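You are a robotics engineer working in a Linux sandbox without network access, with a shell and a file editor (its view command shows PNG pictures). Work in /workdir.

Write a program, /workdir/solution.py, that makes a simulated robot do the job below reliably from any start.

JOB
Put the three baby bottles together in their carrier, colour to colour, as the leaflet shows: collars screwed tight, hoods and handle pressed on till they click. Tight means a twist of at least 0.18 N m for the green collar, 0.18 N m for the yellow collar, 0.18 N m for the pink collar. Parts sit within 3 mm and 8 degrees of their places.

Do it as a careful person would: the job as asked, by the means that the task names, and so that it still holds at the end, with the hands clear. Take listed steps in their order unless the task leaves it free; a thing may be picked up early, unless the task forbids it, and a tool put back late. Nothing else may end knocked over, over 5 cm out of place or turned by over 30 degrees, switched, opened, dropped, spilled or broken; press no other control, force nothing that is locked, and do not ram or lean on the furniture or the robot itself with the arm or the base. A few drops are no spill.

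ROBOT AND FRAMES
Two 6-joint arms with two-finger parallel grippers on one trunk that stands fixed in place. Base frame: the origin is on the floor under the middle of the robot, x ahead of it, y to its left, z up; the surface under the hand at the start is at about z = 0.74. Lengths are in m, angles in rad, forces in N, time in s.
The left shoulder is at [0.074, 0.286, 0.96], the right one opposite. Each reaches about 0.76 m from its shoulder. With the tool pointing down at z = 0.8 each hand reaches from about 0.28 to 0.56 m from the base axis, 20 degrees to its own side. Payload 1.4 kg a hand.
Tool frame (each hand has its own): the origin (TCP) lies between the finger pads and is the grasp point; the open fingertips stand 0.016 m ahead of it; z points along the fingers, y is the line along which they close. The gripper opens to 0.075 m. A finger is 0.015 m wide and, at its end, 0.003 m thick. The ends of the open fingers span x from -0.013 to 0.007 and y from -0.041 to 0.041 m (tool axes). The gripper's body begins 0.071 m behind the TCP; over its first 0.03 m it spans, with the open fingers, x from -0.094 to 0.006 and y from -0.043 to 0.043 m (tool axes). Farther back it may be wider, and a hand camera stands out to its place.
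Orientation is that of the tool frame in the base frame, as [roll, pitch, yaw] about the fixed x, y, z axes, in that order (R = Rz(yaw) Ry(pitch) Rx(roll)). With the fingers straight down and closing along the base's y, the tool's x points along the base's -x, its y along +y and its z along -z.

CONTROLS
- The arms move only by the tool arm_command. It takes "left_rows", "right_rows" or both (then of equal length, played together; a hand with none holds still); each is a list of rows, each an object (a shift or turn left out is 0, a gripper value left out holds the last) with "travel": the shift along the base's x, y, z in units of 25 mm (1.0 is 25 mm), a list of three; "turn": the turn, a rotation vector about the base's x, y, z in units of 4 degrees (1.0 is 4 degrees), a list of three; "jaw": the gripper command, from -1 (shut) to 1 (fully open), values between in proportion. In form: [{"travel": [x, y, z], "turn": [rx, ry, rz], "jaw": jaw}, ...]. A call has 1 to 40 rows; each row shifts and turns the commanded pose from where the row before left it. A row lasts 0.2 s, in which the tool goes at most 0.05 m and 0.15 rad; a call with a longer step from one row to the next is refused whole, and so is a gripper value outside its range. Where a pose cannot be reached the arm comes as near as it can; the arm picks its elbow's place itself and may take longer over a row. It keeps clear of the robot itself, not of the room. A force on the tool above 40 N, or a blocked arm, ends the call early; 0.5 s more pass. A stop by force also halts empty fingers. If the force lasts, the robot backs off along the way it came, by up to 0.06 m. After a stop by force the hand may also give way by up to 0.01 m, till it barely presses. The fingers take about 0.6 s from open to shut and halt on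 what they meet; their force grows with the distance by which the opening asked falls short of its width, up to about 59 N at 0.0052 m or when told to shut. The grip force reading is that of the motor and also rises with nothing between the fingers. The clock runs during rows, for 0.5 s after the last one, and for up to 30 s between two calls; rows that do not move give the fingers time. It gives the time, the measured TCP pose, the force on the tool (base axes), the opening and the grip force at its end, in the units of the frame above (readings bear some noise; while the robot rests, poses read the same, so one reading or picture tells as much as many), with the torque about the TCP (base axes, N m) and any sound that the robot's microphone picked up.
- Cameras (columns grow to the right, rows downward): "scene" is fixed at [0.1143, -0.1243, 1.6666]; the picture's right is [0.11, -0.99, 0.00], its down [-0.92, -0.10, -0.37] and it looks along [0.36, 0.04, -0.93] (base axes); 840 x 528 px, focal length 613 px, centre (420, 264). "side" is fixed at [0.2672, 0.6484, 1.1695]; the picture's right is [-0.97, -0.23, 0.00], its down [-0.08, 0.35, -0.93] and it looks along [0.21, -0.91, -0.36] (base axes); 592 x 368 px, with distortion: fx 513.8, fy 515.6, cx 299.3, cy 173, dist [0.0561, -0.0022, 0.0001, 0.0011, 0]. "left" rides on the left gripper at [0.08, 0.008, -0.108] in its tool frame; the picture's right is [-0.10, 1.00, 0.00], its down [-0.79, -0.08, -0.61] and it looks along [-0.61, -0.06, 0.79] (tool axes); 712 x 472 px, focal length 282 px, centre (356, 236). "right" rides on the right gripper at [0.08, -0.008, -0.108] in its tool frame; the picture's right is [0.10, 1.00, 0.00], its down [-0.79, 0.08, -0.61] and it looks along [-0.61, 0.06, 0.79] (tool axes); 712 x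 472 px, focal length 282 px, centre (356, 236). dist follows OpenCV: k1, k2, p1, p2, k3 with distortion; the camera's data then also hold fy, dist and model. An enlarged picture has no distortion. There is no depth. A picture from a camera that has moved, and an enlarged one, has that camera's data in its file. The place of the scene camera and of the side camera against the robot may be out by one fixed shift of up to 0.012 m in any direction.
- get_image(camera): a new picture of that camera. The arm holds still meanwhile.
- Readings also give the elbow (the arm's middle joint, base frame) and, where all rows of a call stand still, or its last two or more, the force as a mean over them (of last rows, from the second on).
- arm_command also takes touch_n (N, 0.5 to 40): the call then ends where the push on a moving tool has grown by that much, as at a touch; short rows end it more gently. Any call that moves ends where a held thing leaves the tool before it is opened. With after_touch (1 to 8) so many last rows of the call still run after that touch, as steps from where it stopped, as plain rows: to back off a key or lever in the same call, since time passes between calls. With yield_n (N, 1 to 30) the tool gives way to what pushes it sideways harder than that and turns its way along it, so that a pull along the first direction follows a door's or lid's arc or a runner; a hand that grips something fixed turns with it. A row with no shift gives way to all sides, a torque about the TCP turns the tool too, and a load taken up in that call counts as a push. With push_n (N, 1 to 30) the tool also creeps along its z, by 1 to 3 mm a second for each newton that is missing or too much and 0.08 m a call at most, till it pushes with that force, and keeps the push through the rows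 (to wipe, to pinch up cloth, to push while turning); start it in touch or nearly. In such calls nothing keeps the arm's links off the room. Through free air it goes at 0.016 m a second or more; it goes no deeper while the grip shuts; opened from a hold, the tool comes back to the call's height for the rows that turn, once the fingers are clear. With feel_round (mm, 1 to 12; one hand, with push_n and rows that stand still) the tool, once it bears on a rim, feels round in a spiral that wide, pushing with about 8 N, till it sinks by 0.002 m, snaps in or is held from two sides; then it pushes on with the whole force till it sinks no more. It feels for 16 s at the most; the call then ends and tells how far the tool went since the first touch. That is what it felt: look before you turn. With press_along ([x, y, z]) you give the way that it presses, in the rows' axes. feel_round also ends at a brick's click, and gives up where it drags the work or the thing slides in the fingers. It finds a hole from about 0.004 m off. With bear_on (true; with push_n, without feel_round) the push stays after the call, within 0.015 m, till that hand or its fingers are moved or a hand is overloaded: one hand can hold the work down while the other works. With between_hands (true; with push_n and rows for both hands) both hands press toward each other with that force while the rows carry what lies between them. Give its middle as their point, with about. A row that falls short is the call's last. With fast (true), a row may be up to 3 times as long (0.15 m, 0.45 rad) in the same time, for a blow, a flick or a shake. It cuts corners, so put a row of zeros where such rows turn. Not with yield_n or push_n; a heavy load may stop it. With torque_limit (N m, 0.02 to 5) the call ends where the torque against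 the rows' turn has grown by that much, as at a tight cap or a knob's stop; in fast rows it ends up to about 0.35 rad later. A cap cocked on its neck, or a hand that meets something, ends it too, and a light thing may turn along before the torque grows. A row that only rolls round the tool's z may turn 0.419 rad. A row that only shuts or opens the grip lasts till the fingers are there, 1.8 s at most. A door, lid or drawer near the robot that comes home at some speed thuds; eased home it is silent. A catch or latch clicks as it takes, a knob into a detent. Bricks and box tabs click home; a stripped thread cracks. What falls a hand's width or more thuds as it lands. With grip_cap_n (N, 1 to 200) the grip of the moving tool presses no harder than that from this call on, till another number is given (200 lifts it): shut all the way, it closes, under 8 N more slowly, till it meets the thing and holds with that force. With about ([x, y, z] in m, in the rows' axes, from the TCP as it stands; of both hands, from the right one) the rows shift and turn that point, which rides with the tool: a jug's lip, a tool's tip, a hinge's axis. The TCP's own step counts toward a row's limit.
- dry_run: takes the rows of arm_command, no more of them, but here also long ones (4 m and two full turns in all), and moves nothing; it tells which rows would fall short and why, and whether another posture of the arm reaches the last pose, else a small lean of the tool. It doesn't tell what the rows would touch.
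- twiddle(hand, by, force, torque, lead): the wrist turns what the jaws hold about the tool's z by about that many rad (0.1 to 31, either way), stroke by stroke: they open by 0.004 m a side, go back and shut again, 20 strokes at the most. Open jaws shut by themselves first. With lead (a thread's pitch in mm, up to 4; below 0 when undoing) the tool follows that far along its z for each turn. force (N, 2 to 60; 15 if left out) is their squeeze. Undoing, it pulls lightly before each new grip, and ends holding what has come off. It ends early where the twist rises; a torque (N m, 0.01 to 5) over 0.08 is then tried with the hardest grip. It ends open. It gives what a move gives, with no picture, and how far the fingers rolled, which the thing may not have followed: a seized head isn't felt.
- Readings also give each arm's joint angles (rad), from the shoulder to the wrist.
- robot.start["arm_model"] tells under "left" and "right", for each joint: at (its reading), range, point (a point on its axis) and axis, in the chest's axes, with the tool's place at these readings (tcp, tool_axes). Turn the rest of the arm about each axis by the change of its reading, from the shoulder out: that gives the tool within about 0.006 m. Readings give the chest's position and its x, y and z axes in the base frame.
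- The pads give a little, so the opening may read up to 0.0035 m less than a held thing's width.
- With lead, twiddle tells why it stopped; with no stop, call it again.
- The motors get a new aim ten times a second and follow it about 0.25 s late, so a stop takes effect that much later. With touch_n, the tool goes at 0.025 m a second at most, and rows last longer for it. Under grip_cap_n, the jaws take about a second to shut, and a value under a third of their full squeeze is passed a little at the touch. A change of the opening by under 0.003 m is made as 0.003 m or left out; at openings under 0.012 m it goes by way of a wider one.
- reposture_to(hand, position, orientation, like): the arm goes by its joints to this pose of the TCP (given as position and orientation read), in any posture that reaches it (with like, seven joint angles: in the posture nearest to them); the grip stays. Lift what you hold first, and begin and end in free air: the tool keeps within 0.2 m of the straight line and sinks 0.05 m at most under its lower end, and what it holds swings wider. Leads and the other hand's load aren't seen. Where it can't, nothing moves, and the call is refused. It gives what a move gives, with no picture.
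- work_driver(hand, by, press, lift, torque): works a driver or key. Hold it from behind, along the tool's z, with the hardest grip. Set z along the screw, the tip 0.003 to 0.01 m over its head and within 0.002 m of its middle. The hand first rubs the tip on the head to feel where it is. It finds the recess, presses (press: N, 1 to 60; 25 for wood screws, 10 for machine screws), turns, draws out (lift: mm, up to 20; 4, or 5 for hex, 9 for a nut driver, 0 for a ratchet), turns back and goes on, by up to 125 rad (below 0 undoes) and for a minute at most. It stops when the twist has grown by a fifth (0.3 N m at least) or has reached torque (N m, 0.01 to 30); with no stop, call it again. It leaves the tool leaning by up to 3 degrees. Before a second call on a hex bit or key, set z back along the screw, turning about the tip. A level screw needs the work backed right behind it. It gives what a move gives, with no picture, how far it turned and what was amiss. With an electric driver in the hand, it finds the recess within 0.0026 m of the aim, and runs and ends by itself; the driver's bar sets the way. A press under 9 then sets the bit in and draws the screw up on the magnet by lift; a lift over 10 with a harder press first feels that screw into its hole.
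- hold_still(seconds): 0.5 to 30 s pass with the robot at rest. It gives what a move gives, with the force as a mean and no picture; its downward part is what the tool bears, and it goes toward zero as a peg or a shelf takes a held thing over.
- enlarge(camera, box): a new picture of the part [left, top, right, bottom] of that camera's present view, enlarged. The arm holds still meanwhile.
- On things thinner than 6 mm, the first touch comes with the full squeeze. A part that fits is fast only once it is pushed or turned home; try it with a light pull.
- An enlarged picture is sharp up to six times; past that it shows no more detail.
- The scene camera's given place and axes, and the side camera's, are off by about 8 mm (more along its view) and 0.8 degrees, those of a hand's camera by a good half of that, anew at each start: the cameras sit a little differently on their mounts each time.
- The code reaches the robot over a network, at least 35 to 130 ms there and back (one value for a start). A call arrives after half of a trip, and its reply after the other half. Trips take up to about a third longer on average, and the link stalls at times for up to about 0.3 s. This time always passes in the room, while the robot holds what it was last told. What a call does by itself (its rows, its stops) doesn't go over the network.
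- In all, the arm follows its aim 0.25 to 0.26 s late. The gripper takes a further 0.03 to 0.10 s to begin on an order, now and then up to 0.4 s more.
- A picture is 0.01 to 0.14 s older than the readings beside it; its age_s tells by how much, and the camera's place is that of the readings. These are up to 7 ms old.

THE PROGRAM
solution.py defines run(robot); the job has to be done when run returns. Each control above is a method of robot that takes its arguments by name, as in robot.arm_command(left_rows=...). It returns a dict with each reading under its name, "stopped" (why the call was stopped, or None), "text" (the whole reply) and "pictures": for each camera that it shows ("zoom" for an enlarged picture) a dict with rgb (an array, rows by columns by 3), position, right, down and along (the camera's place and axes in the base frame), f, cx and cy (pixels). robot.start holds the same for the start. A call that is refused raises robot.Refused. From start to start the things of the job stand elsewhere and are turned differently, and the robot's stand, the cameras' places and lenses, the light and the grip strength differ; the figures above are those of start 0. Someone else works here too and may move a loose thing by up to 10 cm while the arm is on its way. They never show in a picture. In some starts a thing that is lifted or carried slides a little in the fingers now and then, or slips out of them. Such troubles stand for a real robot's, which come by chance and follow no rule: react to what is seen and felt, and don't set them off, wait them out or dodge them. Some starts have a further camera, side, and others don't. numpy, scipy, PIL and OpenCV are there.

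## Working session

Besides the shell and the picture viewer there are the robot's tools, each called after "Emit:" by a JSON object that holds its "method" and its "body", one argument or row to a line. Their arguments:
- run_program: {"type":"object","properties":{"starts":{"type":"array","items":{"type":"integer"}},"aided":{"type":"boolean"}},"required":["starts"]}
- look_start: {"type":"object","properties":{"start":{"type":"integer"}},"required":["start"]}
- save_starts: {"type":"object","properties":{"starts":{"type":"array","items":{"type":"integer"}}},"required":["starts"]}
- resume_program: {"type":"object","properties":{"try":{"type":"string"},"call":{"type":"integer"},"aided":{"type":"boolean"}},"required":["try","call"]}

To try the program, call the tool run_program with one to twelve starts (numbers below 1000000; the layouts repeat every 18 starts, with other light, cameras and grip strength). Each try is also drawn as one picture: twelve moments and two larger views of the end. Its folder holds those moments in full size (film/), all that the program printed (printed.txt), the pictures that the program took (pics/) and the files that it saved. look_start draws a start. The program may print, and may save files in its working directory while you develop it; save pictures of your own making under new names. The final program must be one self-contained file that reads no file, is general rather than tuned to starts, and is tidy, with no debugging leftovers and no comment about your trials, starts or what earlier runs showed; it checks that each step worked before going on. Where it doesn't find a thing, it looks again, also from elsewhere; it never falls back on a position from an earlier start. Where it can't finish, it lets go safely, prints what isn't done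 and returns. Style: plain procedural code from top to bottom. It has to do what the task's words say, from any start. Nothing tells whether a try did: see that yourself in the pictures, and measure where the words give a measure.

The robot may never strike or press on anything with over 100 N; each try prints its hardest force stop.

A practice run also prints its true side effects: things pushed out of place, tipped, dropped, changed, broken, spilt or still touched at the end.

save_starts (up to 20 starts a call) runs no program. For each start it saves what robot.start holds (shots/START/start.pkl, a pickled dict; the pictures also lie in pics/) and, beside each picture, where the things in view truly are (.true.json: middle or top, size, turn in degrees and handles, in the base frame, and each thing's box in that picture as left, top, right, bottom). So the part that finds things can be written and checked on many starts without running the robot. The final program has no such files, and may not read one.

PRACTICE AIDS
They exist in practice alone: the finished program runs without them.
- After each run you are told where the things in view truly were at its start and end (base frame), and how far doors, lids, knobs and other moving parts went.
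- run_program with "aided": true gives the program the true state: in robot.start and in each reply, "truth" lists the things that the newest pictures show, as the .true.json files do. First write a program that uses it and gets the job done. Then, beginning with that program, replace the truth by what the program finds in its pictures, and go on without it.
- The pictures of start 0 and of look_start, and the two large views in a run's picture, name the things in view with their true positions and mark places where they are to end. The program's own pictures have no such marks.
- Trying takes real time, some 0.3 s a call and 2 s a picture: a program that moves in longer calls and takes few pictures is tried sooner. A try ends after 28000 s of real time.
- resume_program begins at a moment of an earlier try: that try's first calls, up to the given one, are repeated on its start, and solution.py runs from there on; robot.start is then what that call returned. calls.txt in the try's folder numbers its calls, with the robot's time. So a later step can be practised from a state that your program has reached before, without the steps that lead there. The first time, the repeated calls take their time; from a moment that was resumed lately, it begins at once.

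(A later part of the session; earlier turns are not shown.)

```bash
cd /workdir && sed -n 1780,2180p final.py
```

```text
def forget(part):
    """The part isn't where it was thought to be, and has to be found again."""
    pass_to(part, None)
    part['loose'] = True
    job['parts'].remove(part)


def balk(part, carry):
    """Notes a grip that has failed."""
    part['balks'].append(dict(carry, place=middle_of(part)))


def reach_round(part, grip, carry):
    """Brings the open fingers round a part. False if that has to be planned anew."""
    hand, above = carry['hand'], headroom(part, grip)

    def goal(height):
        point, turns = grip_point(part, grip), turns_for(hand, part)
        return raised(grasp_pose(point, grip, heading(hand, point) + turns[abs(turns - carry['turn']).argmin()], carry['tilt']), height)

    rest(OTHER[hand])
    if not travel(hand, goal(above + 0.013), grip['open']):
        balk(part, carry)
        return False
    if review(*look([hand])):
        return False
    if not shows(part) and not look_at([part], [hand], middle_of(part), sight_of(part)):
        watch(OTHER[hand], [part], middle_of(part))
        if not look_at([part], [OTHER[hand]], middle_of(part), sight_of(part)):
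            part['guesses'] = [part_pose(part)]
            forget(part)
            return False
    middle = grip_point(part, grip) + grip['tip'] * UP
    if not move(hand, [goal(above), goal(0.006)], 0.01) and look_at([part], [hand], middle, 0.06):
        for _ in range(2):
            come_onto(hand, goal(0))
            look_at([part], [hand], middle, 0.06)
            if distance_to(hand, goal(0)) < 0.0035:
                return True
    balk(part, carry)
    lift(hand, above)
    return False


def see_held(part, cameras):
    """Finds how a part sits in the fingers, however it may have slid. False if it isn't there."""
    for slide in (0.001, 0.004, 0.01):
        loosen(part, [slide] * 3 + [20 * slide] * 2 + [0], pivot_of(part))
        between_fingers(part)
        if look_at([part], cameras, middle_of(part), sight_of(part)):
            return True
    return False


def lift_clear(part):
    """Lifts a held part straight up till it is clear of what it stood on or in."""
    room, points = room_for(part['holder']), apply(part_pose(part), part_points(part))
    clear = (height for height in np.arange(0.03, 0.08, 0.01) if gap_to_parts(room, points + height * UP).min() > 0.008)
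    return lift(part['holder'], next(clear, 0.03))


def take(part, grip, carry):
    """Picks a part up. True if it is then in the fingers."""
    hand = carry['hand']
    if not reach_round(part, grip, carry):
        return False
    start, place = tool_pose(hand), part_pose(part)
    set_jaws(hand, 0, grip_cap_n=grip['force'])
    if opening(hand) > grip['widest']:   # the jaws may be late
        set_jaws(hand, 0)
    if not holds(hand, grip) or opening(hand) > grip['widest']:
        balk(part, carry)
    else:
        loosen(part, [0.0015, 0.0015, 0.0003, 0.02, 0.02, 0])
        pass_to(part, hand)
        if not lift_clear(part) and holds(hand, grip) and see_held(part, [hand]):
            return True
        if holds(hand, grip):
            move(hand, [raised(start, 0.002)], 0.006)
    let_go(hand, part, grip)
    lift(hand, 0.04)
    part['guesses'] = [place]
    forget(part)
    return False


def let_go(hand, part, grip):
    pass_to(part, None)
    set_jaws(hand, min(max(opening(hand), grip['width']) + 0.014, grip['open']))


def set_down(part, grip, spots):
    """Stands a held part on a free spot of the table, to be found again there or wherever it has slipped to."""
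    hand = part['holder']
    while spots and holds(hand, grip):
        cost, goal, spot = best_set_down(hand, part, in_hand(part), spots)
        spots = [other for other in spots if other[1] is not spot] if np.isfinite(cost) else []
        if np.isfinite(cost) and travel(hand, raised(goal, 0.03)) and holds(hand, grip):
            see_held(part, [hand])
            creep(hand, raised(best_set_down(hand, part, in_hand(part), [(0, spot)])[1], 0.001))
            part['guesses'] = [pose(spot)]
            break
    else:
        if holds(hand, grip):
            move(hand, [raised(tool_pose(hand), TABLE - heights(part).min())], 0.005, touch_n=8)
    let_go(hand, part, grip)
    lift(hand, np.clip(heights(part).max() - tool_pose(hand)[2, 3] + 0.04, 0.04, 0.1))
    forget(part)


def sweep(part):
    """Pushes a part that is hard to take to where a hand can get at it. False if there is no way to."""
    best = best_sweep(part)
    if best:
        hand = best[1][0]
        rest(OTHER[hand])
        set_jaws(hand, 0, grip_cap_n=15)
        if travel(hand, raised(sweep_poses(part, *best[1])[0], 0.03)) and not review(*look([hand])):
            look_at([part], [hand], middle_of(part), 0.06)
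            poses = sweep_poses(part, *best[1])
            move(hand, [raised(poses[0], 0.006)], 0.01)
            come_onto(hand, poses[0])
            move(hand, poses[1:], 0.006)
            move(hand, [poses[-2], raised(poses[-2], 0.03)], 0.01)
            part['guesses'] = [pose((poses[-1] - poses[1])[:3, 3]) @ part_pose(part)]
            forget(part)
        rest(hand)
    return best is not None


def off_seat(part, seat):
    """How far a part is beside its seat, how far above it, and how much it leans."""
    T = part_pose(part)
    miss = T[:3, 3] - seat_point(seat)
    return np.linalg.norm(miss[:2]), miss[2], np.arccos(min(T[2, 2], 1))


def look_at_seat(part, seat, reach):
    """Looks at a part and its base from two sides."""
    middle = part_pose(part)[:3, 3] + 0.005 * UP
    return look_at([part, seat['base']], HANDS, middle, reach)


def over_seat(part, seat, height):
    """The tool pose that holds a part upright at this height over its seat."""
    return hold_pose(in_hand(part), seat_point(seat) + height * UP, seat['yaw'])


def has_room(part, grip, seat):
    """Whether the hand can stand a part on its seat as it now sits in the fingers."""
    return np.isfinite(holding_costs(part, grip, seat, [seat['yaw']])[0])


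def bring_over(part, grip, seat):
    """Carries a held part to just over its seat, and has the other hand watch. False if that doesn't work out."""
    hand = part['holder']
    for _ in range(3):
        seat['yaw'] = best_yaw(part, grip, seat)
        if not has_room(part, grip, seat):
            return False
        arrived = travel(hand, over_seat(part, seat, seat['clears'] + 0.018))
        if not holds(hand, grip):
            return False
        if arrived:
            watch(OTHER[hand], [part, seat['base']], seat_point(seat) + seat['meets'] * UP)
            loosen(seat['base'], [0.001, 0.001, 0, 0, 0, 0.01 * (seat['base']['kind'] == 'carrier')])
            loosen(part, [0.001] * 3 + [0.02, 0.02, 0], pivot_of(part))
            if look_at_seat(part, seat, 0.09) and has_room(part, grip, seat):
                return True
        if not see_held(part, [hand]):
            return False
        look_at([seat['base']], HANDS)
        if any(review(*look([camera])) for camera in HANDS) or not arrived or not has_room(part, grip, seat):
            rest(OTHER[hand])
    return False


def line_up(part, grip, seat, tolerance):
    """Brings a held part right over its seat, all but touching. True when it is there."""
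    hand = part['holder']
    aside, above, _ = off_seat(part, seat)
    if aside > 0.003:
        settle(hand, over_seat(part, seat, above), 0.003, 2)
    for attempt in range(8):
        if not has_room(part, grip, seat):
            return False
        home_in(hand, over_seat(part, seat, seat['meets'] + seat['gap']), in_hand(part)[:3, 3])
        if clicked(seat):
            return True
        if not holds(hand, grip):
            return False
        loosen(part, [0.0002] * 3 + [0.004, 0.004, 0], pivot_of(part))
        loosen(seat['base'], [0.0003, 0.0003, 0, 0, 0, 0])
        seen = look_at_seat(part, seat, seat['sight'])
        aside, above, lean = off_seat(part, seat)
        if seen and aside < tolerance * (1 + attempt / 8) and above - seat['meets'] < seat['gap'] + 0.002 and lean < 3 * DEG:
            return True
        if not seen and not see_held(part, HANDS):
            return False
    return False


def places_on(seat):
    return [pose(seat_point(seat) + height * UP) for height in (0, seat['meets'])]


def sits(part, seat):
    """Looks whether a part that was let go sits properly on its seat."""
    part['guesses'] = places_on(seat)
    for doubt in (1, 3):
        put_at(part, pose(seat_point(seat)), doubt * np.array([0.0015, 0.0015, 0.003, 0.05, 0.05, 0]))
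        if look_at_seat(part, seat, seat['sight']):
            aside, above, lean = off_seat(part, seat)
            good = aside < seat['play'] and abs(above) < seat['proud'] and lean < 5 * DEG
            return good
    forget(part)
    return False


def drop_on(part, grip, seat):
    """Lets a light part fall the last bit onto its seat. True if it then sits there."""
    if not line_up(part, grip, seat, 0.00055):
        return False
    let_go(part['holder'], part, grip)
    return sits(part, seat)


def lower_into(part, grip, seat, height):
    """Lowers a held part into or onto its seat, to this height above it. True if it got there."""
    hand = part['holder']
    for _ in range(4):
        if not line_up(part, grip, seat, 0.0009):
            return False
        move(hand, [over_seat(part, seat, height)], 0.004)
        loosen(part, [0.001] * 3 + [0.02, 0.02, 0], pivot_of(part))
        loosen(seat['base'], [0.001, 0.001, 0, 0, 0, 0.01])
        look_at_seat(part, seat, seat['sight'])
        above = off_seat(part, seat)[1]
        if clicked(seat) or above < height + 0.005 and holds(hand, grip):
            return True
        lift(hand, seat['meets'] + seat['gap'] - above + 0.004)
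    return False


# ---------------------------------------------------------------- finding the kit

# heading outwards in degrees, and distance from the arm's base
OVERVIEWS = ((-12, 0.3), (-45, 0.36), (10, 0.3), (-25, 0.41), (-58, 0.33))


def overview_pose(hand, outwards, distance):
    return hand_at(hand, outwards * DEG * SIDE[hand], distance, 1.0, 12 * DEG)


def see_fingers(hand):
    """Learns from the fingers' outline how the hand's camera sits."""
    observe([close_up(hand, tool_pose(hand)[:3, 3], 0.06)], [add_part('fingers', 'black', np.eye(4), np.zeros(6), hand)])


def survey():
    """Finds the kit, and ties both arms' estimates to it."""
    for hand in HANDS:
        rest(hand)
    find(sharp_picture('scene'), missing(), 0.7)
    for hand in HANDS:
        for outwards, distance in OVERVIEWS[:2]:
            travel(hand, overview_pose(hand, outwards, distance), 0.075)
            see_fingers(hand)
            view = look([hand])[0]
            review(view)
            find(view, missing(), 0.7)
        rest(hand)
    search(False)
    mark_patch()


def nearest_hands(point):
    return sorted(HANDS, key=lambda hand: np.linalg.norm(point - arm_base(hand)))


def look_closely(part, fallen):
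    """Checks from near by that a part which was just found is one, and which way up it is."""
    middle = middle_of(part)
    for hand in nearest_hands(middle):
        rest(OTHER[hand])
        if watch(hand, [part], middle):
            look([hand])
            view = close_up(hand, middle_of(part), 0.02 + sight_of(part))
            job['parts'].remove(part)
            if not any(np.linalg.norm(middle_of(part, T) - middle) < 0.03 and try_place(view, part, T, True) for T in part['guesses']):
                find(view, [part], fallen=fallen, area=middle[:2] + np.array([[-0.05], [0.05]]))
            if part not in job['parts']:
                job['mistaken'].append((part['name'], middle))
            elif part_pose(part)[2, 2] > 0.995 and abs(part_pose(part)[2, 3] - TABLE) < 0.004:
                stands_at(part, TABLE)
            return


def search(fallen):
    """Looks for whatever is missing, from one place after another."""
    for camera, place in 2 * ([('scene', None)] + [(hand, place) for place in OVERVIEWS for hand in HANDS]):
        wanted = missing()
        if not wanted:
            break
        for hand in HANDS:
            if hand != camera:
                rest(hand)
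        if place is None or travel(camera, overview_pose(camera, *place), 0.075):
            view = sharp_picture(camera)
            observe([view], job['parts'])
            review(view)
            for part in wanted:
                any(try_place(view, part, T, True) for T in part['guesses'])
            find(view, missing(), fallen=fallen)
            for part in wanted:
                if part in job['parts'] and part['kind'] != 'carrier':
                    look_closely(part, fallen)
    job['mistaken'] = []


# ---------------------------------------------------------------- the joints

HOOD_TOP = 45 * MM
PITCH = 3 * MM
COLLAR_HOME = 101.5 * MM
ROLL_LIMIT = 1.75


def join(part, bottle, foot):
    """From now on the part is a piece of the bottle."""
    bottle['pieces'].append(part['pieces'][0][:2] + (foot,))
    job['parts'], job['kit'] = ([other for other in job[name] if other is not part] for name in ('parts', 'kit'))


def split(bottle):
    """Takes the bottle's topmost piece to be a part of its own again."""
    kind, colour, foot = bottle['pieces'].pop()
    part = add_part(kind, colour, part_pose(bottle) @ pose(foot), [0.0015, 0.0015, 0.0007, 0.01, 0.01, 0])
    job['parts'].append(part)
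    job['kit'].append(part)
    return part


def on_bottle(part, bottle):
    return apply(inverse(part_pose(bottle)), part_pose(part)[:3, 3])


def lies_on(part, seat):
    """Whether a part seems to be on its seat; a collar may be some way down its thread."""
    aside, above, lean = off_seat(part, seat)
    return aside < 1.5 * seat['play'] and -0.008 < above < 1.2 * seat['proud'] and lean < 4 * DEG


def check_in_ring(bottle, seat):
    """Looks whether a bottle stands properly in its ring. If not, it counts as loose."""
    bottle['loose'] = True
    loosen(seat['base'], [0.001, 0.001, 0, 0, 0, 0.01])
    if sits(bottle, seat):
        stands_at(bottle, TABLE + PLATE)
        bottle['loose'] = False


def stand_in_ring(bottle, grip, seat):
    if lower_into(bottle, grip, seat, 0.001):
        let_go(bottle['holder'], bottle, grip)
        check_in_ring(bottle, seat)


def still_stands(bottle):
    """Goes to look at a bottle that was put in its ring. False if it has to be put there anew."""
    seat = make_seat('bottle', the('carrier'), bottle['colour'])
    for hand in HANDS:
        rest(hand)
    review(*look(['scene'], seat_point(seat), 0.2))
    for hand in nearest_hands(seat_point(seat)):
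        if watch(hand, [bottle, seat['base']], seat_point(seat) + 0.03 * UP):
            look_at([seat['base']], [hand])
            check_in_ring(bottle, seat)
            break
    return not bottle['loose']


def lay_on(part, grip, seat):
    if drop_on(part, grip, seat):
        join(part, seat['base'], seat['at'])


def top_offset(bottle):
    """How far off centre a bottle's topmost piece lies. None if it's gone or askew, and has to be laid on anew."""
    foot, top = bottle['pieces'][-1][2] * UP, split(bottle)
    if not any(look_at([top, bottle], HANDS, middle_of(top), reach) for reach in (0.045, 0.08)):
        top['guesses'] = [part_pose(top)]
        forget(top)
        return None
    off = on_bottle(top, bottle) * [1, 1, 0]
    if not lies_on(top, make_seat(top['kind'], bottle)):
        return None
    join(top, bottle, foot + off)
    return off
```

```bash
cd /workdir && sed -n 2180,2540p final.py
```

```text
    return off


def lay_teat_on(teat, grip, seat):
    if top_offset(seat['base']) is not None:
        lay_on(teat, grip, seat)


def lay_collar_on(collar, grip, seat):
    """A collar only goes over a teat that lies well centred, and then draws it to the middle."""
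    bottle, off = seat['base'], top_offset(seat['base'])
    if off is not None and drop_on(collar, grip, dict(seat, at=seat['at'] + off / 2)):
        bottle['pieces'][1:] = [(kind, colour, foot * UP) for kind, colour, foot in bottle['pieces'][1:]]
        join(collar, bottle, seat['at'])


def press_hood_on(hood, grip, seat):
    """Lays a hood on its collar and presses it with the shut fingertips till it clicks."""
    hand, bottle = hood['holder'], seat['base']
    R = leaning(seat['yaw'], min(upright_tilt(in_hand(hood)), 60 * DEG))

    def goal(height):
        return pose(part_pose(hood)[:3, 3] + (HOOD_TOP + height) * UP - R @ FINGERTIP, R)

    if drop_on(hood, grip, seat):
        lift(hand, HOOD_TOP + 0.012)
        move(hand, [goal(0.015)], jaw=-1, grip_cap_n=15)
        for force in (15, 18, 22, 26):
            look_at([hood], HANDS, goal(0)[:3, 3], 0.06)
            creep(hand, goal(0.002))
            move(hand, [goal(-0.001)], 0.002)
            press(hand, apply(tool_pose(hand), FINGERTIP), force)
            move(hand, [goal(0.02)], 0.01)
            loosen(bottle, [0.001, 0.001, 0, 0, 0, 0])
            if not sits(hood, seat) or clicked(seat):
                break
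    if clicked(seat):
        join(hood, bottle, seat['at'])


def press_handle_on(handle, grip, seat):
    """Lets the handle down onto its peg, grips its knob hard and presses it till it clicks."""
    hand = handle['holder']
    if not lower_into(handle, grip, seat, 0.003):
        return
    let_go(hand, handle, grip)
    for force in (19, 23, 27, 31):
        loosen(seat['base'], [0.002, 0.002, 0, 0, 0, 0.02])
        if clicked(seat) or not sits(handle, seat):
            break
        settle(hand, grasp_pose(grip_point(handle, grip), grip, seat['yaw'], np.arccos(-tool_pose(hand)[2, 2])), 0.002)
        set_jaws(hand, 0, grip_cap_n=200)
        if holds(hand, grip):
            press(hand, seat_point(seat), force)
        set_jaws(hand, grip['open'])
    handle['loose'] = not clicked(seat)


def twist_on(bottle):
    """Starts a collar on its thread by strokes about the upright, bearing down so that the bottle stays."""
    collar, grip = split(bottle), GRIPS['collar']
    collar['balks'] = list(bottle['balks'])
    stroke = longest_stroke(collar, bottle)
    if not np.isfinite(stroke['cost']):
        raise RuntimeError(f"no room to turn the {collar['name']}")
    hand, yaw = stroke['hand'], heading(stroke['hand'], part_pose(collar)[:3, 3]) + stroke['turn']
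    angles = -np.arange(5 * DEG, stroke['span'] + DEG, 5 * DEG)
    if reach_round(collar, grip, stroke):
        for turned in np.arange(stroke['span'], 720 * DEG, stroke['span']):
            set_jaws(hand, 0, grip_cap_n=30)
            T, foot = tool_pose(hand), part_pose(collar)[:3, 3]
            if abs(opening(hand) - grip['width']) < 0.003:
                move(hand, [T] + [raised(turn_about(foot, angle * UP) @ T, angle * PITCH / (2 * np.pi)) for angle in angles],
                     push=pressing(foot, 12))
                move(hand, [tool_pose(hand)])
            set_jaws(hand, grip['open'])
            loosen(collar, [0.002, 0.002, 0.0007, 0.01, 0.01, 0])
            loosen(bottle, [0.001, 0.001, 0, 0, 0, 0])
            loosen(the('carrier'), [0.0015, 0.0015, 0, 0, 0, 0.01])
            look_at([collar, bottle], [hand], foot, 0.06)
            foot = part_pose(collar)[:3, 3]
            move(hand, [grasp_pose(foot + 0.002 * UP, grip, yaw + angle, stroke['tilt']) for angle in np.r_[angles[::-2], 0]])
            look_at([collar, bottle], [hand], foot, 0.06)
            if not shows(collar) and not look_at([collar], [hand], foot, 0.09):
                collar['guesses'] = [part_pose(collar)]
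                forget(collar)
                break
            if turned > 230 * DEG and on_bottle(collar, bottle)[2] < ON_BOTTLE['collar'] - 0.0013:
                job['started'].add(bottle['colour'])
                break
            settle(hand, grasp_pose(part_pose(collar)[:3, 3], grip, yaw, stroke['tilt']), 0.0015, 3)
        lift(hand, 0.06)
    if collar in job['parts'] and (bottle['colour'] in job['started'] or lies_on(collar, make_seat('collar', bottle))):
        join(collar, bottle, on_bottle(collar, bottle) * UP)
        bottle['balks'] = collar['balks']


def stations(bottle):
    """The best tool poses that hold the bottle out level, well over the table, where the other hand can turn it by its foot."""
    hand, turner, local = bottle['holder'], OTHER[bottle['holder']], inverse(in_hand(bottle))
    room, options = room_for(turner, alone=True), []
    for x, y, z, bearing, slope in itertools.product((0.32, 0.38), (0.0, -0.06), (1.1, 1.16, 1.22), (60, 75), (0, 12, 24)):
        axis = np.cos(slope * DEG) * level(bearing * DEG * SIDE[hand]) + np.sin(slope * DEG) * UP
        feet = np.array([pose([x, y * SIDE[hand], z], turn_onto(UP, axis) @ rot(UP * roll)) for roll in np.arange(0, 360, 15) * DEG])
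        turning = np.concatenate([feet @ pose(UP * depth) for depth in (0.012, -0.08)])
        turning = turning[abs(joints_for(turner, turning)[0][:, 5]) < ROLL_LIMIT + 0.1]
        own, gap = reach_slack(hand, feet @ local), survey_poses(room, turning, hand_points(0.075))[0]
        options.append((min(own.max(), reach_slack(turner, turning).min(), gap.min() + 0.01) - 0.1 * z, feet[own.argmax()] @ local))
    return [T for _, T in sorted(options, key=lambda option: -option[0])[:4]]


def roll(hand, angle, step, **options):
    aim, count = job['aim'][hand], int(np.ceil(abs(angle) / step))
    return command(hand, [aim @ pose(np.zeros(3), rot(UP * angle * (i + 1) / count)) for i in range(count)], **options)


def wrist_roll(hand, T=None):
    return posture(hand, read_pose(hand) if T is None else T)['angles'][5]


def behind(bottle, back, turn=-ROLL_LIMIT):
    """The free hand's pose in line with a held bottle, this far back from a grip on its foot, with the wrist rolled to a turn."""
    turner = OTHER[bottle['holder']]
    poses = [part_pose(bottle) @ pose((0.012 - back) * UP, rot(UP * angle)) for angle in np.arange(0, 360, 5) * DEG]
    T = poses[abs(posture(turner, np.array(poses))['angles'][:, 5]).argmin()]
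    return T @ pose(np.zeros(3), rot(UP * (turn - wrist_roll(turner, T))))


def meet(bottle, grip):
    """Holds a bottle out and brings the other hand up behind its foot. True if both are there."""
    hand, turner = bottle['holder'], OTHER[bottle['holder']]
    for station in stations(bottle):
        rest(turner)
        arrived = travel(hand, station)
        if not holds(hand, grip) or not see_held(bottle, [hand]):
            return False
        if arrived and travel(turner, behind(bottle, 0.09), 0.075):
            return True
    return False


def twist_felt(hand, axis):
    return np.array(job['reply'][hand + '_moment']) @ axis


def turn_bottle(hand, turner, axis, step):
    """One stroke of the turning hand. True if the collar came up tight in it."""
    idle = twist_felt(hand, axis)
    set_jaws(turner, 0, grip_cap_n=45)
    while opening(turner) > 0.04 and wrist_roll(turner) < ROLL_LIMIT - 0.2:
        stopped = roll(turner, ROLL_LIMIT - wrist_roll(turner), step, torque_limit=0.2)
        if not stopped:
            break
        for _ in range(16):
            roll(turner, 0.025, 0.025)
            held, turning = twist_felt(hand, axis) - idle, -twist_felt(turner, axis)
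            if (held > 0.28 and turning > 0.5) or turning > 0.75:
                roll(turner, -0.15, 0.05)
                return held > 0.2
    return False


def screw_tight(bottle, grip):
    """One hand holds the collar while the other turns the bottle by its foot till both feel the twist."""
    hand, turner = bottle['holder'], OTHER[bottle['holder']]
    look_at([bottle], HANDS, middle_of(bottle), 0.1)
    move(turner, [behind(bottle, 0.04)], 0.01)
    for _ in range(6):
        if not holds(hand, grip) or not see_held(bottle, [hand]):
            break
        settle(turner, behind(bottle, 0), 0.002, 3)
        look([turner], part_pose(bottle)[:3, 3], 0.06)
        settle(turner, behind(bottle, 0), 0.0015, 3)
        kind, colour, foot = bottle['pieces'][-1]
        to_go = foot[2] - COLLAR_HOME - 2 * ROLL_LIMIT * PITCH / (2 * np.pi)
        tight = turn_bottle(hand, turner, part_pose(bottle)[:3, 2], 0.12 if to_go > PITCH / 3 else 0.05)
        bottle['pieces'][-1] = (kind, colour, (COLLAR_HOME + max(to_go, 0) * (not tight)) * UP)
        set_jaws(turner, 0.075)
        if tight:
            job['tight'].add(colour)
            break
        roll(turner, -ROLL_LIMIT - wrist_roll(turner), 0.13)
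    move(turner, [behind(bottle, 0.09, wrist_roll(turner))], 0.015)


# ---------------------------------------------------------------- the job

JOINTS = {'bottle': stand_in_ring, 'vent': lay_on, 'teat': lay_teat_on, 'collar': lay_collar_on, 'hood': press_hood_on, 'handle': press_handle_on}


def has(bottle, kind):
    return any(piece[0] == kind for piece in bottle['pieces'])


def open_seats(kind):
    """The seats that still wait for a part of this kind, by colour."""
    if kind == 'handle':
        return {'white': make_seat(kind, the('carrier'))} if the(kind)['loose'] else {}
    bottles = {colour: the('bottle', colour) for colour in COLOURS}
    if kind == 'bottle':
        return {colour: make_seat(kind, the('carrier'), colour) for colour, bottle in bottles.items() if bottle['loose']}
    return {colour: make_seat(kind, bottle) for colour, bottle in bottles.items() if not has(bottle, kind)}


def loose_parts():
    return [part for part in job['parts'] if part['loose'] and part['kind'] != 'carrier']


def deliver(part, grip, seat):
    """Makes the joint of a held part; where that fails, the part is left on its seat or on the table for another try."""
    hand, part['guesses'] = part['holder'], places_on(seat)
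    if bring_over(part, grip, seat):
        JOINTS[part['kind']](part, grip, seat)
    if part['holder']:
        lift_clear(part)
        rest(OTHER[hand])
        set_down(part, grip, free_spots(part, seat_point(seat)))
    elif opening(hand) > 0.02:
        lift(hand, max(headroom(part, grip), seat['clears']) + 0.013)


def tighten(bottle):
    """Takes a bottle out by its collar, screws that tight and puts the bottle back."""
    grip = dict(GRIPS['collar'], tip=bottle['pieces'][-1][2][2] + GRIPS['collar']['tip'], force=200)
    costs = taking_costs(bottle, grip)
    carry = best_carry(costs, costs)
    if take(bottle, grip, carry):
        bottle['loose'] = True
        if meet(bottle, grip):
            screw_tight(bottle, grip)
        rest(OTHER[carry['hand']])
        if holds(carry['hand'], grip):
            see_held(bottle, [carry['hand']])
        deliver(bottle, grip, make_seat('bottle', the('carrier'), bottle['colour']))
    elif bottle in missing():
        job['started'].discard(bottle['colour'])


def shift(part, avoid):
    """Stands a part upright on a better spot of the table. False if there is no way to."""
    spots = free_spots(part, avoid)
    carry = best_shift(part, spots)
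    part['shifts'] += np.isfinite(carry['cost'])
    if np.isfinite(carry['cost']) and take(part, carry['grip'], carry):
        set_down(part, carry['grip'], spots)
    return np.isfinite(carry['cost'])


def make_way(part):
    """Moves a part that can't be carried straight to its seat, or first what stands in the way of moving it."""
    place = middle_of(part)
    distances = [(np.linalg.norm(middle_of(other) - place), other) for other in loose_parts() if other is not part and other['shifts'] < 4]
    near = blocking = [other for distance, other in sorted(distances, key=lambda pair: pair[0]) if distance < 0.22]
    cost_of = sweeping_cost if taking_cost(part, near) > 8 and taking_cost(part, near) > sweeping_cost(part, near) else taking_cost
    bearable = cost_of(part, near) + 2.5
    for other in near[::-1]:
        fewer = [each for each in blocking if each is not other]
        blocking = fewer if cost_of(part, fewer) <= bearable else blocking
    if any(shift(other, place) for other in blocking) or cost_of is sweeping_cost and sweep(part):
        return
    if shift(part, place if upright(part) else np.zeros(3)) or sweep(part):
        return
    if not np.isfinite(bearable) or not any(shift(other, place) for other in near):
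        raise RuntimeError(f"the {part['name']} is out of reach")


def gets_shut_in(part):
    """Whether a part that can be moved now would be hard to get at once the bottles stand in the carrier."""
    if part['kind'] == 'bottle' or not upright(part):
        return False
    now, later = (taking_cost(part, loose_parts(), later) for later in (False, True))
    return later > 5 and (now < later - 0.5 if np.isfinite(now) else best_sweep(part, loose_parts()) is not None)


def suits(part, colour):
    return part['colour'] == colour or part['colour'] not in COLOURS


def fit_one(kind, seats):
    """Fits the easiest part of a kind."""
    parts, grip = [part for part in loose_parts() if part['kind'] == kind], GRIPS[kind]
    for part in parts:
        seat = next((seat for colour, seat in seats.items() if suits(part, colour) and lies_on(part, seat)), None)
        if seat and kind in ('vent', 'teat', 'collar'):
            return join(part, seat['base'], seat['at'])
        if seat and kind == 'bottle' and (still_stands(part) or part in missing()):
            return
        if perched(part) or not upright(part):
            return make_way(part)
    if kind == 'bottle':
        for part in filter(gets_shut_in, loose_parts()):
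            return make_way(part)
    taking = [taking_costs(part, grip) for part in parts]
    placing = {colour: placing_costs(seat, grip) for colour, seat in seats.items()}
    pairings = [[(best_carry(costs, placing[colour]), part, seats[colour]) for part, costs, colour in zip(parts, taking, order)]
                for order in itertools.permutations(seats)
                if all(map(suits, parts, order))]
    pairing = min(pairings, key=lambda pairs: sum(min(pair[0]['cost'], 20) for pair in pairs))
    carry, part, seat = min(pairing, key=lambda pair: pair[0]['cost'])
    if carry['cost'] > 12:
        return make_way(part)
    if take(part, grip, carry):
        deliver(part, grip, seat)
        if kind in ON_BOTTLE and not has(seat['base'], kind):
            still_stands(seat['base'])


def advance():
    """Does the next thing that the leaflet asks for. False when nothing is left."""
    search(True)
    if missing():
        raise RuntimeError('not found: ' + ', '.join(part['name'] for part in missing()))
    slack = [the('bottle', colour) for colour in COLOURS if has(the('bottle', colour), 'collar') and colour not in job['tight']]
    for kind in JOINTS:
        if kind == 'collar' and slack:
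            (tighten if slack[0]['colour'] in job['started'] else twist_on)(slack[0])
            return True
        if open_seats(kind):
            fit_one(kind, open_seats(kind))
            return True
    return False


def leave_off():
    """Puts down what a hand still holds and takes both hands clear."""
    for part in [part for part in job['parts'] if part['holder']]:
        set_down(part, GRIPS[part['kind']], free_spots(part, np.zeros(3)))
    for hand in HANDS:
        rest(hand)


def attempt(step):
    """Runs a step; whatever stops it, the program goes on. True if it ran to its end."""
    try:
        step()
        return True
    except Exception as trouble:
        print('Stopped:', trouble)
        return False


def assemble():
    for _ in range(70):
        if not advance() and all(still_stands(the('bottle', colour)) for colour in COLOURS):
            return


def run(robot):
    start_job(robot)
    list_kit()
    attempt(survey)
    for _ in range(3):
        finished = attempt(assemble)
        attempt(leave_off)
        if finished:
            break
    undone = [f'{colour} {kind}' for kind in JOINTS for colour in open_seats(kind)]
    undone += [f'tightening the {colour} collar' for colour in COLOURS if colour not in job['tight']]
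    print('Not done: ' + ', '.join(undone) if undone else 'All three bottles are put together in the carrier.')
```

```bash
cd /workdir && grep -n "good" src/h_hands.py; grep -n "def turn_bottle" -A 42 src/i_steps.py; grep -n "clicked(seat)" -B1 -A2 src/i_steps.py; grep -n "spread in\|max(spread" src/*.py; head -5 runs/059_start120/calls.txt; ls runs/059_start120
```

```text
277:            good = aside < seat['play'] and abs(above) < seat['proud'] and lean < 5 * DEG
278:            dev('sits' if good else 'ASKEW', part['name'], '%.1f %.1f %.1f' % (aside * 1e3, above * 1e3, lean / DEG), '%.2f' % part['fit'], truth=part)  # DEV
279:            return good
307:def turn_bottle(hand, turner, axis, step):
308-    """One stroke of the turning hand. True if the collar came up tight in it."""
309-    idle = twist_felt(hand, axis)
310-    set_jaws(turner, 0, grip_cap_n=45)
311-    dev('grip', opening(turner), '%.2f %.2f' % (idle, twist_felt(hand, axis)), job['reply'][hand + '_ft_force'], job['reply'][turner + '_ft_force'])  # DEV
312-    while opening(turner) > 0.04 and wrist_roll(turner) < ROLL_LIMIT - 0.2:
313-        stopped = roll(turner, ROLL_LIMIT - wrist_roll(turner), step, torque_limit=0.2)
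314-        dev('rolled', '%.2f' % wrist_roll(turner), '%.2f %.2f' % (twist_felt(hand, axis) - idle, -twist_felt(turner, axis)), stopped)  # DEV
315-        if not stopped:
316-            break
317-        for _ in range(16):
318-            roll(turner, 0.025, 0.025)
319-            held, turning = twist_felt(hand, axis) - idle, -twist_felt(turner, axis)
320-            dev('  twist %.2f %.2f lag %.3f' % (held, turning, trail(turner)[5]))  # DEV
321-            if (held > 0.28 and turning > 0.5) or turning > 0.75:
322-                roll(turner, -0.15, 0.05)
323-                return held > 0.2
324-    return False
325-
326-
327-def screw_tight(bottle, grip):
328-    """One hand holds the collar while the other turns the bottle by its foot till both feel the twist."""
329-    hand, turner = bottle['holder'], OTHER[bottle['holder']]
330-    look_at([bottle], HANDS, middle_of(bottle), 0.1)
331-    move(turner, [behind(bottle, 0.04)], 0.01)
332-    for _ in range(6):
333-        if not holds(hand, grip) or not see_held(bottle, [hand]):
334-            break
335-        settle(turner, behind(bottle, 0), 0.002, 3)
336-        look([turner], part_pose(bottle)[:3, 3], 0.06)
337-        settle(turner, behind(bottle, 0), 0.0015, 3)
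338-        kind, colour, foot = bottle['pieces'][-1]
339-        to_go = foot[2] - COLLAR_HOME - 2 * ROLL_LIMIT * PITCH / (2 * np.pi)
340-        tight = turn_bottle(hand, turner, part_pose(bottle)[:3, 2], 0.12 if to_go > PITCH / 3 else 0.05)
341-        bottle['pieces'][-1] = (kind, colour, (COLLAR_HOME + max(to_go, 0) * (not tight)) * UP)
342-        set_jaws(turner, 0.075)
343-        if tight:
344-            job['tight'].add(colour)
345-            break
346-        roll(turner, -ROLL_LIMIT - wrist_roll(turner), 0.13)
347-    move(turner, [behind(bottle, 0.09, wrist_roll(turner))], 0.015)
348-
349-
193-            loosen(bottle, [0.001, 0.001, 0, 0, 0, 0])
194:            if not sits(hood, seat) or clicked(seat):
195-                break
196:    if clicked(seat):
197-        join(hood, bottle, seat['at'])
198-
--
207-        loosen(seat['base'], [0.002, 0.002, 0, 0, 0, 0.02])
208:        if clicked(seat) or not sits(handle, seat):
209-            break
210-        settle(hand, grasp_pose(grip_point(handle, grip), grip, seat['yaw'], np.arccos(-tool_pose(hand)[2, 2])), 0.002)
--
214-        set_jaws(hand, grip['open'])
215:    handle['loose'] = not clicked(seat)
216-
217-
src/c_estimate.py:350:        for spread in reach * np.array([0.5, 0.3, 0.2]):
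src/c_estimate.py:356:                scale = max(spread, 0.6 * tolerance)
1 0.1 s get_image
2 0.2 s get_image
3 0.3 s get_image
4 2.5 s arm_command
5 5.4 s arm_command
c100.pkl
c1046.pkl
c1065.pkl
c120.pkl
c138.pkl
c151.pkl
c169.pkl
c185.pkl
c201.pkl
c227.pkl
c242.pkl
c27.pkl
c273.pkl
c296.pkl
c310.pkl
c331.pkl
c366.pkl
c383.pkl
c405.pkl
c41.pkl
c419.pkl
c468.pkl
c529.pkl
c556.pkl
c56.pkl
c570.pkl
c632.pkl
c694.pkl
c721.pkl
c73.pkl
c735.pkl
c791.pkl
c851.pkl
c86.pkl
c882.pkl
c898.pkl
c915.pkl
c930.pkl
c971.pkl
c997.pkl
calls.txt
film
film.png
k_009.pkl
k_010.pkl
k_012.pkl
k_014.pkl
k_016.pkl
k_021.pkl
k_022.pkl
k_024.pkl
k_026.pkl
k_028.pkl
k_033.pkl
k_034.pkl
k_036.pkl
k_038.pkl
k_040.pkl
k_045.pkl
k_046.pkl
k_048.pkl
k_050.pkl
k_052.pkl
k_057.pkl
k_058.pkl
k_060.pkl
k_062.pkl
k_064.pkl
k_069.pkl
k_070.pkl
k_072.pkl
k_074.pkl
k_076.pkl
k_081.pkl
k_082.pkl
k_084.pkl
k_086.pkl
k_088.pkl
k_090.pkl
k_092.pkl
k_103.pkl
k_104.pkl
k_106.pkl
k_108.pkl
k_110.pkl
k_112.pkl
k_114.pkl
k_125.pkl
k_126.pkl
k_128.pkl
k_130.pkl
k_132.pkl
k_134.pkl
k_139.pkl
k_140.pkl
k_142.pkl
k_144.pkl
k_146.pkl
k_148.pkl
k_171.pkl
k_172.pkl
k_173.pkl
k_175.pkl
k_176.pkl
k_177.pkl
k_178.pkl
k_179.pkl
k_180.pkl
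k_181.pkl
k_182.pkl
k_184.pkl
k_186.pkl
k_188.pkl
k_190.pkl
k_192.pkl
k_197.pkl
k_198.pkl
k_200.pkl
k_202.pkl
k_204.pkl
k_206.pkl
k_208.pkl
k_223.pkl
k_224.pkl
k_225.pkl
k_227.pkl
k_228.pkl
k_229.pkl
k_230.pkl
k_231.pkl
k_232.pkl
k_233.pkl
k_234.pkl
k_236.pkl
k_238.pkl
k_240.pkl
k_242.pkl
k_247.pkl
k_248.pkl
k_250.pkl
k_252.pkl
k_254.pkl
k_256.pkl
k_270.pkl
k_271.pkl
k_272.pkl
k_274.pkl
k_275.pkl
k_276.pkl
k_277.pkl
k_278.pkl
k_279.pkl
k_280.pkl
k_281.pkl
k_283.pkl
k_285.pkl
k_287.pkl
k_289.pkl
k_291.pkl
k_296.pkl
k_297.pkl
k_299.pkl
k_301.pkl
k_303.pkl
k_305.pkl
k_310.pkl
k_311.pkl
k_313.pkl
k_315.pkl
k_317.pkl
k_319.pkl
k_321.pkl
k_323.pkl
k_328.pkl
k_330.pkl
k_332.pkl
k_334.pkl
k_336.pkl
k_338.pkl
k_340.pkl
k_342.pkl
k_344.pkl
k_346.pkl
k_351.pkl
k_352.pkl
k_354.pkl
k_356.pkl
k_358.pkl
k_360.pkl
k_364.pkl
k_368.pkl
k_372.pkl
log.txt
pics
printed.txt
solution.py
v001.jpg
v002.jpg
v003.jpg
v004.jpg
v005.jpg
v006.jpg
v007.jpg
v008.jpg
v009.jpg
v010.jpg
v011.jpg
v012.jpg
v013.jpg
v014.jpg
v015.jpg
v016.jpg
v017.jpg
v018.jpg
v019.jpg
v020.jpg
v021.jpg
v022.jpg
v023.jpg
v024.jpg
v025.jpg
v026.jpg
v027.jpg
v028.jpg
v029.jpg
v030.jpg
v031.jpg
v032.jpg
v033.jpg
v034.jpg
v035.jpg
v036.jpg
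v037.jpg
v038.jpg
v039.jpg
v040.jpg
v041.jpg
v042.jpg
v043.jpg
v044.jpg
v045.jpg
v046.jpg
v047.jpg
v048.jpg
v049.jpg
v050.jpg
v051.jpg
v052.jpg
v053.jpg
v054.jpg
v055.jpg
v056.jpg
v057.jpg
v058.jpg
v059.jpg
v060.jpg
v061.jpg
v062.jpg
v063.jpg
v064.jpg
v065.jpg
v066.jpg
v067.jpg
v068.jpg
v069.jpg
v070.jpg
v071.jpg
v072.jpg
v073.jpg
v074.jpg
v075.jpg
v076.jpg
v077.jpg
v078.jpg
v079.jpg
v080.jpg
v081.jpg
v082.jpg
v083.jpg
v084.jpg
v085.jpg
v086.jpg
v087.jpg
v088.jpg
v089.jpg
v090.jpg
v091.jpg
v092.jpg
v093.jpg
v094.jpg
v095.jpg
v096.jpg
v097.jpg
v098.jpg
v099.jpg
v100.jpg
v101.jpg
v102.jpg
v103.jpg
v104.jpg
v105.jpg
v106.jpg
v107.jpg
v108.jpg
v109.jpg
v110.jpg
v111.jpg
v112.jpg
v113.jpg
v114.jpg
v115.jpg
v116.jpg
v117.jpg
v118.jpg
v119.jpg
v120.jpg
v121.jpg
v122.jpg
v123.jpg
v124.jpg
v125.jpg
v126.jpg
v127.jpg
v128.jpg
v129.jpg
v130.jpg
v131.jpg
v132.jpg
v133.jpg
v134.jpg
v135.jpg
v136.jpg
v137.jpg
v138.jpg
v139.jpg
v140.jpg
v141.jpg
v142.jpg
v143.jpg
v144.jpg
v145.jpg
v146.jpg
v147.jpg
v148.jpg
v149.jpg
v150.jpg
v151.jpg
v152.jpg
v153.jpg
v154.jpg
v155.jpg
v156.jpg
v157.jpg
v158.jpg
v159.jpg
v160.jpg
v161.jpg
v162.jpg
v163.jpg
v164.jpg
v165.jpg
v166.jpg
v167.jpg
v168.jpg
v169.jpg
v170.jpg
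v171.jpg
v172.jpg
v173.jpg
v174.jpg
v175.jpg
v176.jpg
v177.jpg
v178.jpg
v179.jpg
v180.jpg
v181.jpg
v182.jpg
v183.jpg
v184.jpg
v185.jpg
v186.jpg
v187.jpg
v188.jpg
v189.jpg
v190.jpg
v191.jpg
v192.jpg
v193.jpg
v194.jpg
v195.jpg
v196.jpg
v197.jpg
v198.jpg
v199.jpg
v200.jpg
v201.jpg
v202.jpg
v203.jpg
v204.jpg
v205.jpg
v206.jpg
v207.jpg
v208.jpg
v209.jpg
v210.jpg
v211.jpg
v212.jpg
v213.jpg
v214.jpg
v215.jpg
v216.jpg
v217.jpg
v218.jpg
v219.jpg
v220.jpg
v221.jpg
v222.jpg
v223.jpg
v224.jpg
v225.jpg
v226.jpg
v227.jpg
v228.jpg
v229.jpg
v230.jpg
v231.jpg
v232.jpg
v233.jpg
v234.jpg
v235.jpg
v236.jpg
v237.jpg
v238.jpg
v239.jpg
v240.jpg
v241.jpg
v242.jpg
v243.jpg
v244.jpg
v245.jpg
v246.jpg
v247.jpg
v248.jpg
v249.jpg
v250.jpg
v251.jpg
v252.jpg
v253.jpg
v254.jpg
v255.jpg
v256.jpg
v257.jpg
v258.jpg
v259.jpg
v260.jpg
v261.jpg
v262.jpg
v263.jpg
v264.jpg
v265.jpg
v266.jpg
v267.jpg
v268.jpg
v269.jpg
v270.jpg
v271.jpg
v272.jpg
v273.jpg
v274.jpg
v275.jpg
v276.jpg
v277.jpg
v278.jpg
v279.jpg
v280.jpg
v281.jpg
v282.jpg
v283.jpg
v284.jpg
v285.jpg
v286.jpg
v287.jpg
v288.jpg
v289.jpg
v290.jpg
v291.jpg
v292.jpg
v293.jpg
v294.jpg
v295.jpg
v296.jpg
v297.jpg
v298.jpg
v299.jpg
v300.jpg
v301.jpg
v302.jpg
v303.jpg
v304.jpg
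v305.jpg
v306.jpg
v307.jpg
v308.jpg
v309.jpg
v310.jpg
v311.jpg
v312.jpg
v313.jpg
v314.jpg
v315.jpg
v316.jpg
v317.jpg
v318.jpg
v319.jpg
v320.jpg
v321.jpg
v322.jpg
v323.jpg
v324.jpg
v325.jpg
v326.jpg
v327.jpg
v328.jpg
v329.jpg
v330.jpg
v331.jpg
v332.jpg
v333.jpg
v334.jpg
v335.jpg
v336.jpg
v337.jpg
v338.jpg
v339.jpg
v340.jpg
v341.jpg
v342.jpg
v343.jpg
v344.jpg
v345.jpg
v346.jpg
v347.jpg
v348.jpg
v349.jpg
v350.jpg
v351.jpg
v352.jpg
v353.jpg
v354.jpg
v355.jpg
v356.jpg
v357.jpg
v358.jpg
v359.jpg
v360.jpg
v361.jpg
v362.jpg
v363.jpg
v364.jpg
v365.jpg
v366.jpg
v367.jpg
v368.jpg
v369.jpg
v370.jpg
v371.jpg
v372.jpg
v373.jpg
```

```bash
cd /workdir && cat dev/bundle.py; grep -n "itertools.permutations" -B2 -A4 src/i_steps.py
```

```text
import glob,re,sys
out=[]
for f in sorted(glob.glob('/workdir/src/[a-i]_*.py')):
    L=[l for l in open(f).read().rstrip('\n').split('\n') if not re.match(r'from [a-z]_\w+ import \*',l) and not l.rstrip().endswith('# DEV')]
    out.append('\n'.join(L).strip('\n'))
s='\n\n\n'.join(out)+'\n'
assert 'dev(' not in s and 'DEV' not in s
open(sys.argv[1] if sys.argv[1:] else '/workdir/final.py','w').write(s)
print(s.count('\n'),'lines, longest',max(map(len,s.split('\n'))))
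462-    placing = {colour: placing_costs(seat, grip) for colour, seat in seats.items()}
463-    pairings = [[(best_carry(costs, placing[colour]), part, seats[colour]) for part, costs, colour in zip(parts, taking, order)]
464:                for order in itertools.permutations(seats)
465-                if all(map(suits, parts, order))]
466-    pairing = min(pairings, key=lambda pairs: sum(min(pair[0]['cost'], 20) for pair in pairs))
467-    carry, part, seat = min(pairing, key=lambda pair: pair[0]['cost'])
468-    dev('== next', part['name'], part_pose(part)[:2, 3], carry['hand'], '%.1f' % carry['cost'], checkpoint=kind)  # DEV
```

```bash
cd /workdir && grep -n "def set_down" -A 24 src/h_hands.py; grep -n "def take(" -A 32 src/h_hands.py; grep -n "def advance" -A 20 src/i_steps.py; grep -n "def make_way" -A 5 src/i_steps.py; cat /tmp/ed.py
```

```text
145:def set_down(part, grip, spots):
146-    """Stands a held part on a free spot of the table, to be found again there or wherever it has slipped to."""
147-    hand = part['holder']
148-    while spots and holds(hand, grip):
149-        cost, goal, spot = best_set_down(hand, part, in_hand(part), spots)
150-        dev('set down', cost, spot)  # DEV
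151-        spots = [other for other in spots if other[1] is not spot] if np.isfinite(cost) else []
152-        if np.isfinite(cost) and travel(hand, raised(goal, 0.03)) and holds(hand, grip):
153-            see_held(part, [hand])
154-            creep(hand, raised(best_set_down(hand, part, in_hand(part), [(0, spot)])[1], 0.001))
155-            part['guesses'] = [pose(spot)]
156-            break
157-    else:
158-        if holds(hand, grip):
159-            move(hand, [raised(tool_pose(hand), TABLE - heights(part).min())], 0.005, touch_n=8)
160-    let_go(hand, part, grip)
161-    lift(hand, np.clip(heights(part).max() - tool_pose(hand)[2, 3] + 0.04, 0.04, 0.1))
162-    forget(part)
163-
164-
165-def sweep(part):
166-    """Pushes a part that is hard to take to where a hand can get at it. False if there is no way to."""
167-    best = best_sweep(part)
168-    dev('SWEEP', part['name'], best, checkpoint='sweep')  # DEV
169-    if best:
113:def take(part, grip, carry):
114-    """Picks a part up. True if it is then in the fingers."""
115-    hand = carry['hand']
116-    if not reach_round(part, grip, carry):
117-        return False
118-    start, place = tool_pose(hand), part_pose(part)
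119-    set_jaws(hand, 0, grip_cap_n=grip['force'])
120-    if opening(hand) > grip['widest']:   # the jaws may be late
121-        set_jaws(hand, 0)
122-    if not holds(hand, grip) or opening(hand) > grip['widest']:
123-        balk(part, carry)
124-    else:
125-        loosen(part, [0.0015, 0.0015, 0.0003, 0.02, 0.02, 0])
126-        pass_to(part, hand)
127-        if not lift_clear(part) and holds(hand, grip) and see_held(part, [hand]):
128-            dev('held', in_hand(part)[:3, 3] * 1e3, part_pose(part)[:2, 2] / DEG, opening(hand), '%.2f' % part['fit'])  # DEV
129-            return True
130-        if holds(hand, grip):
131-            move(hand, [raised(start, 0.002)], 0.006)
132-    dev('NOT HELD', part['name'], opening(hand), job['reply'][hand + '_gripper_force'], part['fit'])  # DEV
133-    let_go(hand, part, grip)
134-    lift(hand, 0.04)
135-    part['guesses'] = [place]
136-    forget(part)
137-    return False
138-
139-
140-def let_go(hand, part, grip):
141-    pass_to(part, None)
142-    set_jaws(hand, min(max(opening(hand), grip['width']) + 0.014, grip['open']))
143-
144-
145-def set_down(part, grip, spots):
477:def advance():
478-    """Does the next thing that the leaflet asks for. False when nothing is left."""
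479-    search(True)
480-    if missing():
481-        raise RuntimeError('not found: ' + ', '.join(part['name'] for part in missing()))
482-    slack = [the('bottle', colour) for colour in COLOURS if has(the('bottle', colour), 'collar') and colour not in job['tight']]
483-    for kind in JOINTS:
484-        if kind == 'collar' and slack:
485-            (tighten if slack[0]['colour'] in job['started'] else twist_on)(slack[0])
486-            return True
487-        if open_seats(kind):
488-            fit_one(kind, open_seats(kind))
489-            return True
490-    return False
491-
492-
493-def leave_off():
494-    """Puts down what a hand still holds and takes both hands clear."""
495-    for part in [part for part in job['parts'] if part['holder']]:
496-        set_down(part, GRIPS[part['kind']], free_spots(part, np.zeros(3)))
497-    for hand in HANDS:
417:def make_way(part):
418-    """Moves a part that can't be carried straight to its seat, or first what stands in the way of moving it."""
419-    place = middle_of(part)
420-    distances = [(np.linalg.norm(middle_of(other) - place), other) for other in loose_parts() if other is not part and other['shifts'] < 4]
421-    near = blocking = [other for distance, other in sorted(distances, key=lambda pair: pair[0]) if distance < 0.22]
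422-    cost_of = sweeping_cost if taking_cost(part, near) > 8 and taking_cost(part, near) > sweeping_cost(part, near) else taking_cost
def sub(path, a, b, n=1):
    path='/workdir/src/'+path
    s=open(path).read(); assert s.count(a)>=1,(path,a); assert n==0 or s.count(a)==1,('many',path,a); open(path,'w').write(s.replace(a,b))
def swap(path, name, new):
    """replace top-level def"""
    import re
    path='/workdir/src/'+path
    s=open(path).read(); m=re.search(r'^def '+name+r'\(.*?(?=^\S|\Z)',s.replace('def '+name+'(','def '+name+'(',1),re.S|re.M)
    i=s.index('def '+name+'('); assert i==0 or s[i-1]=='\n'
    m=re.search(r'\n\n\n(?=\S)',s[i:]); j=i+m.start() if m else len(s.rstrip('\n'))
    open(path,'w').write(s[:i]+new.strip('\n')+s[j:] if new else s[:i]+s[j+3:])
```

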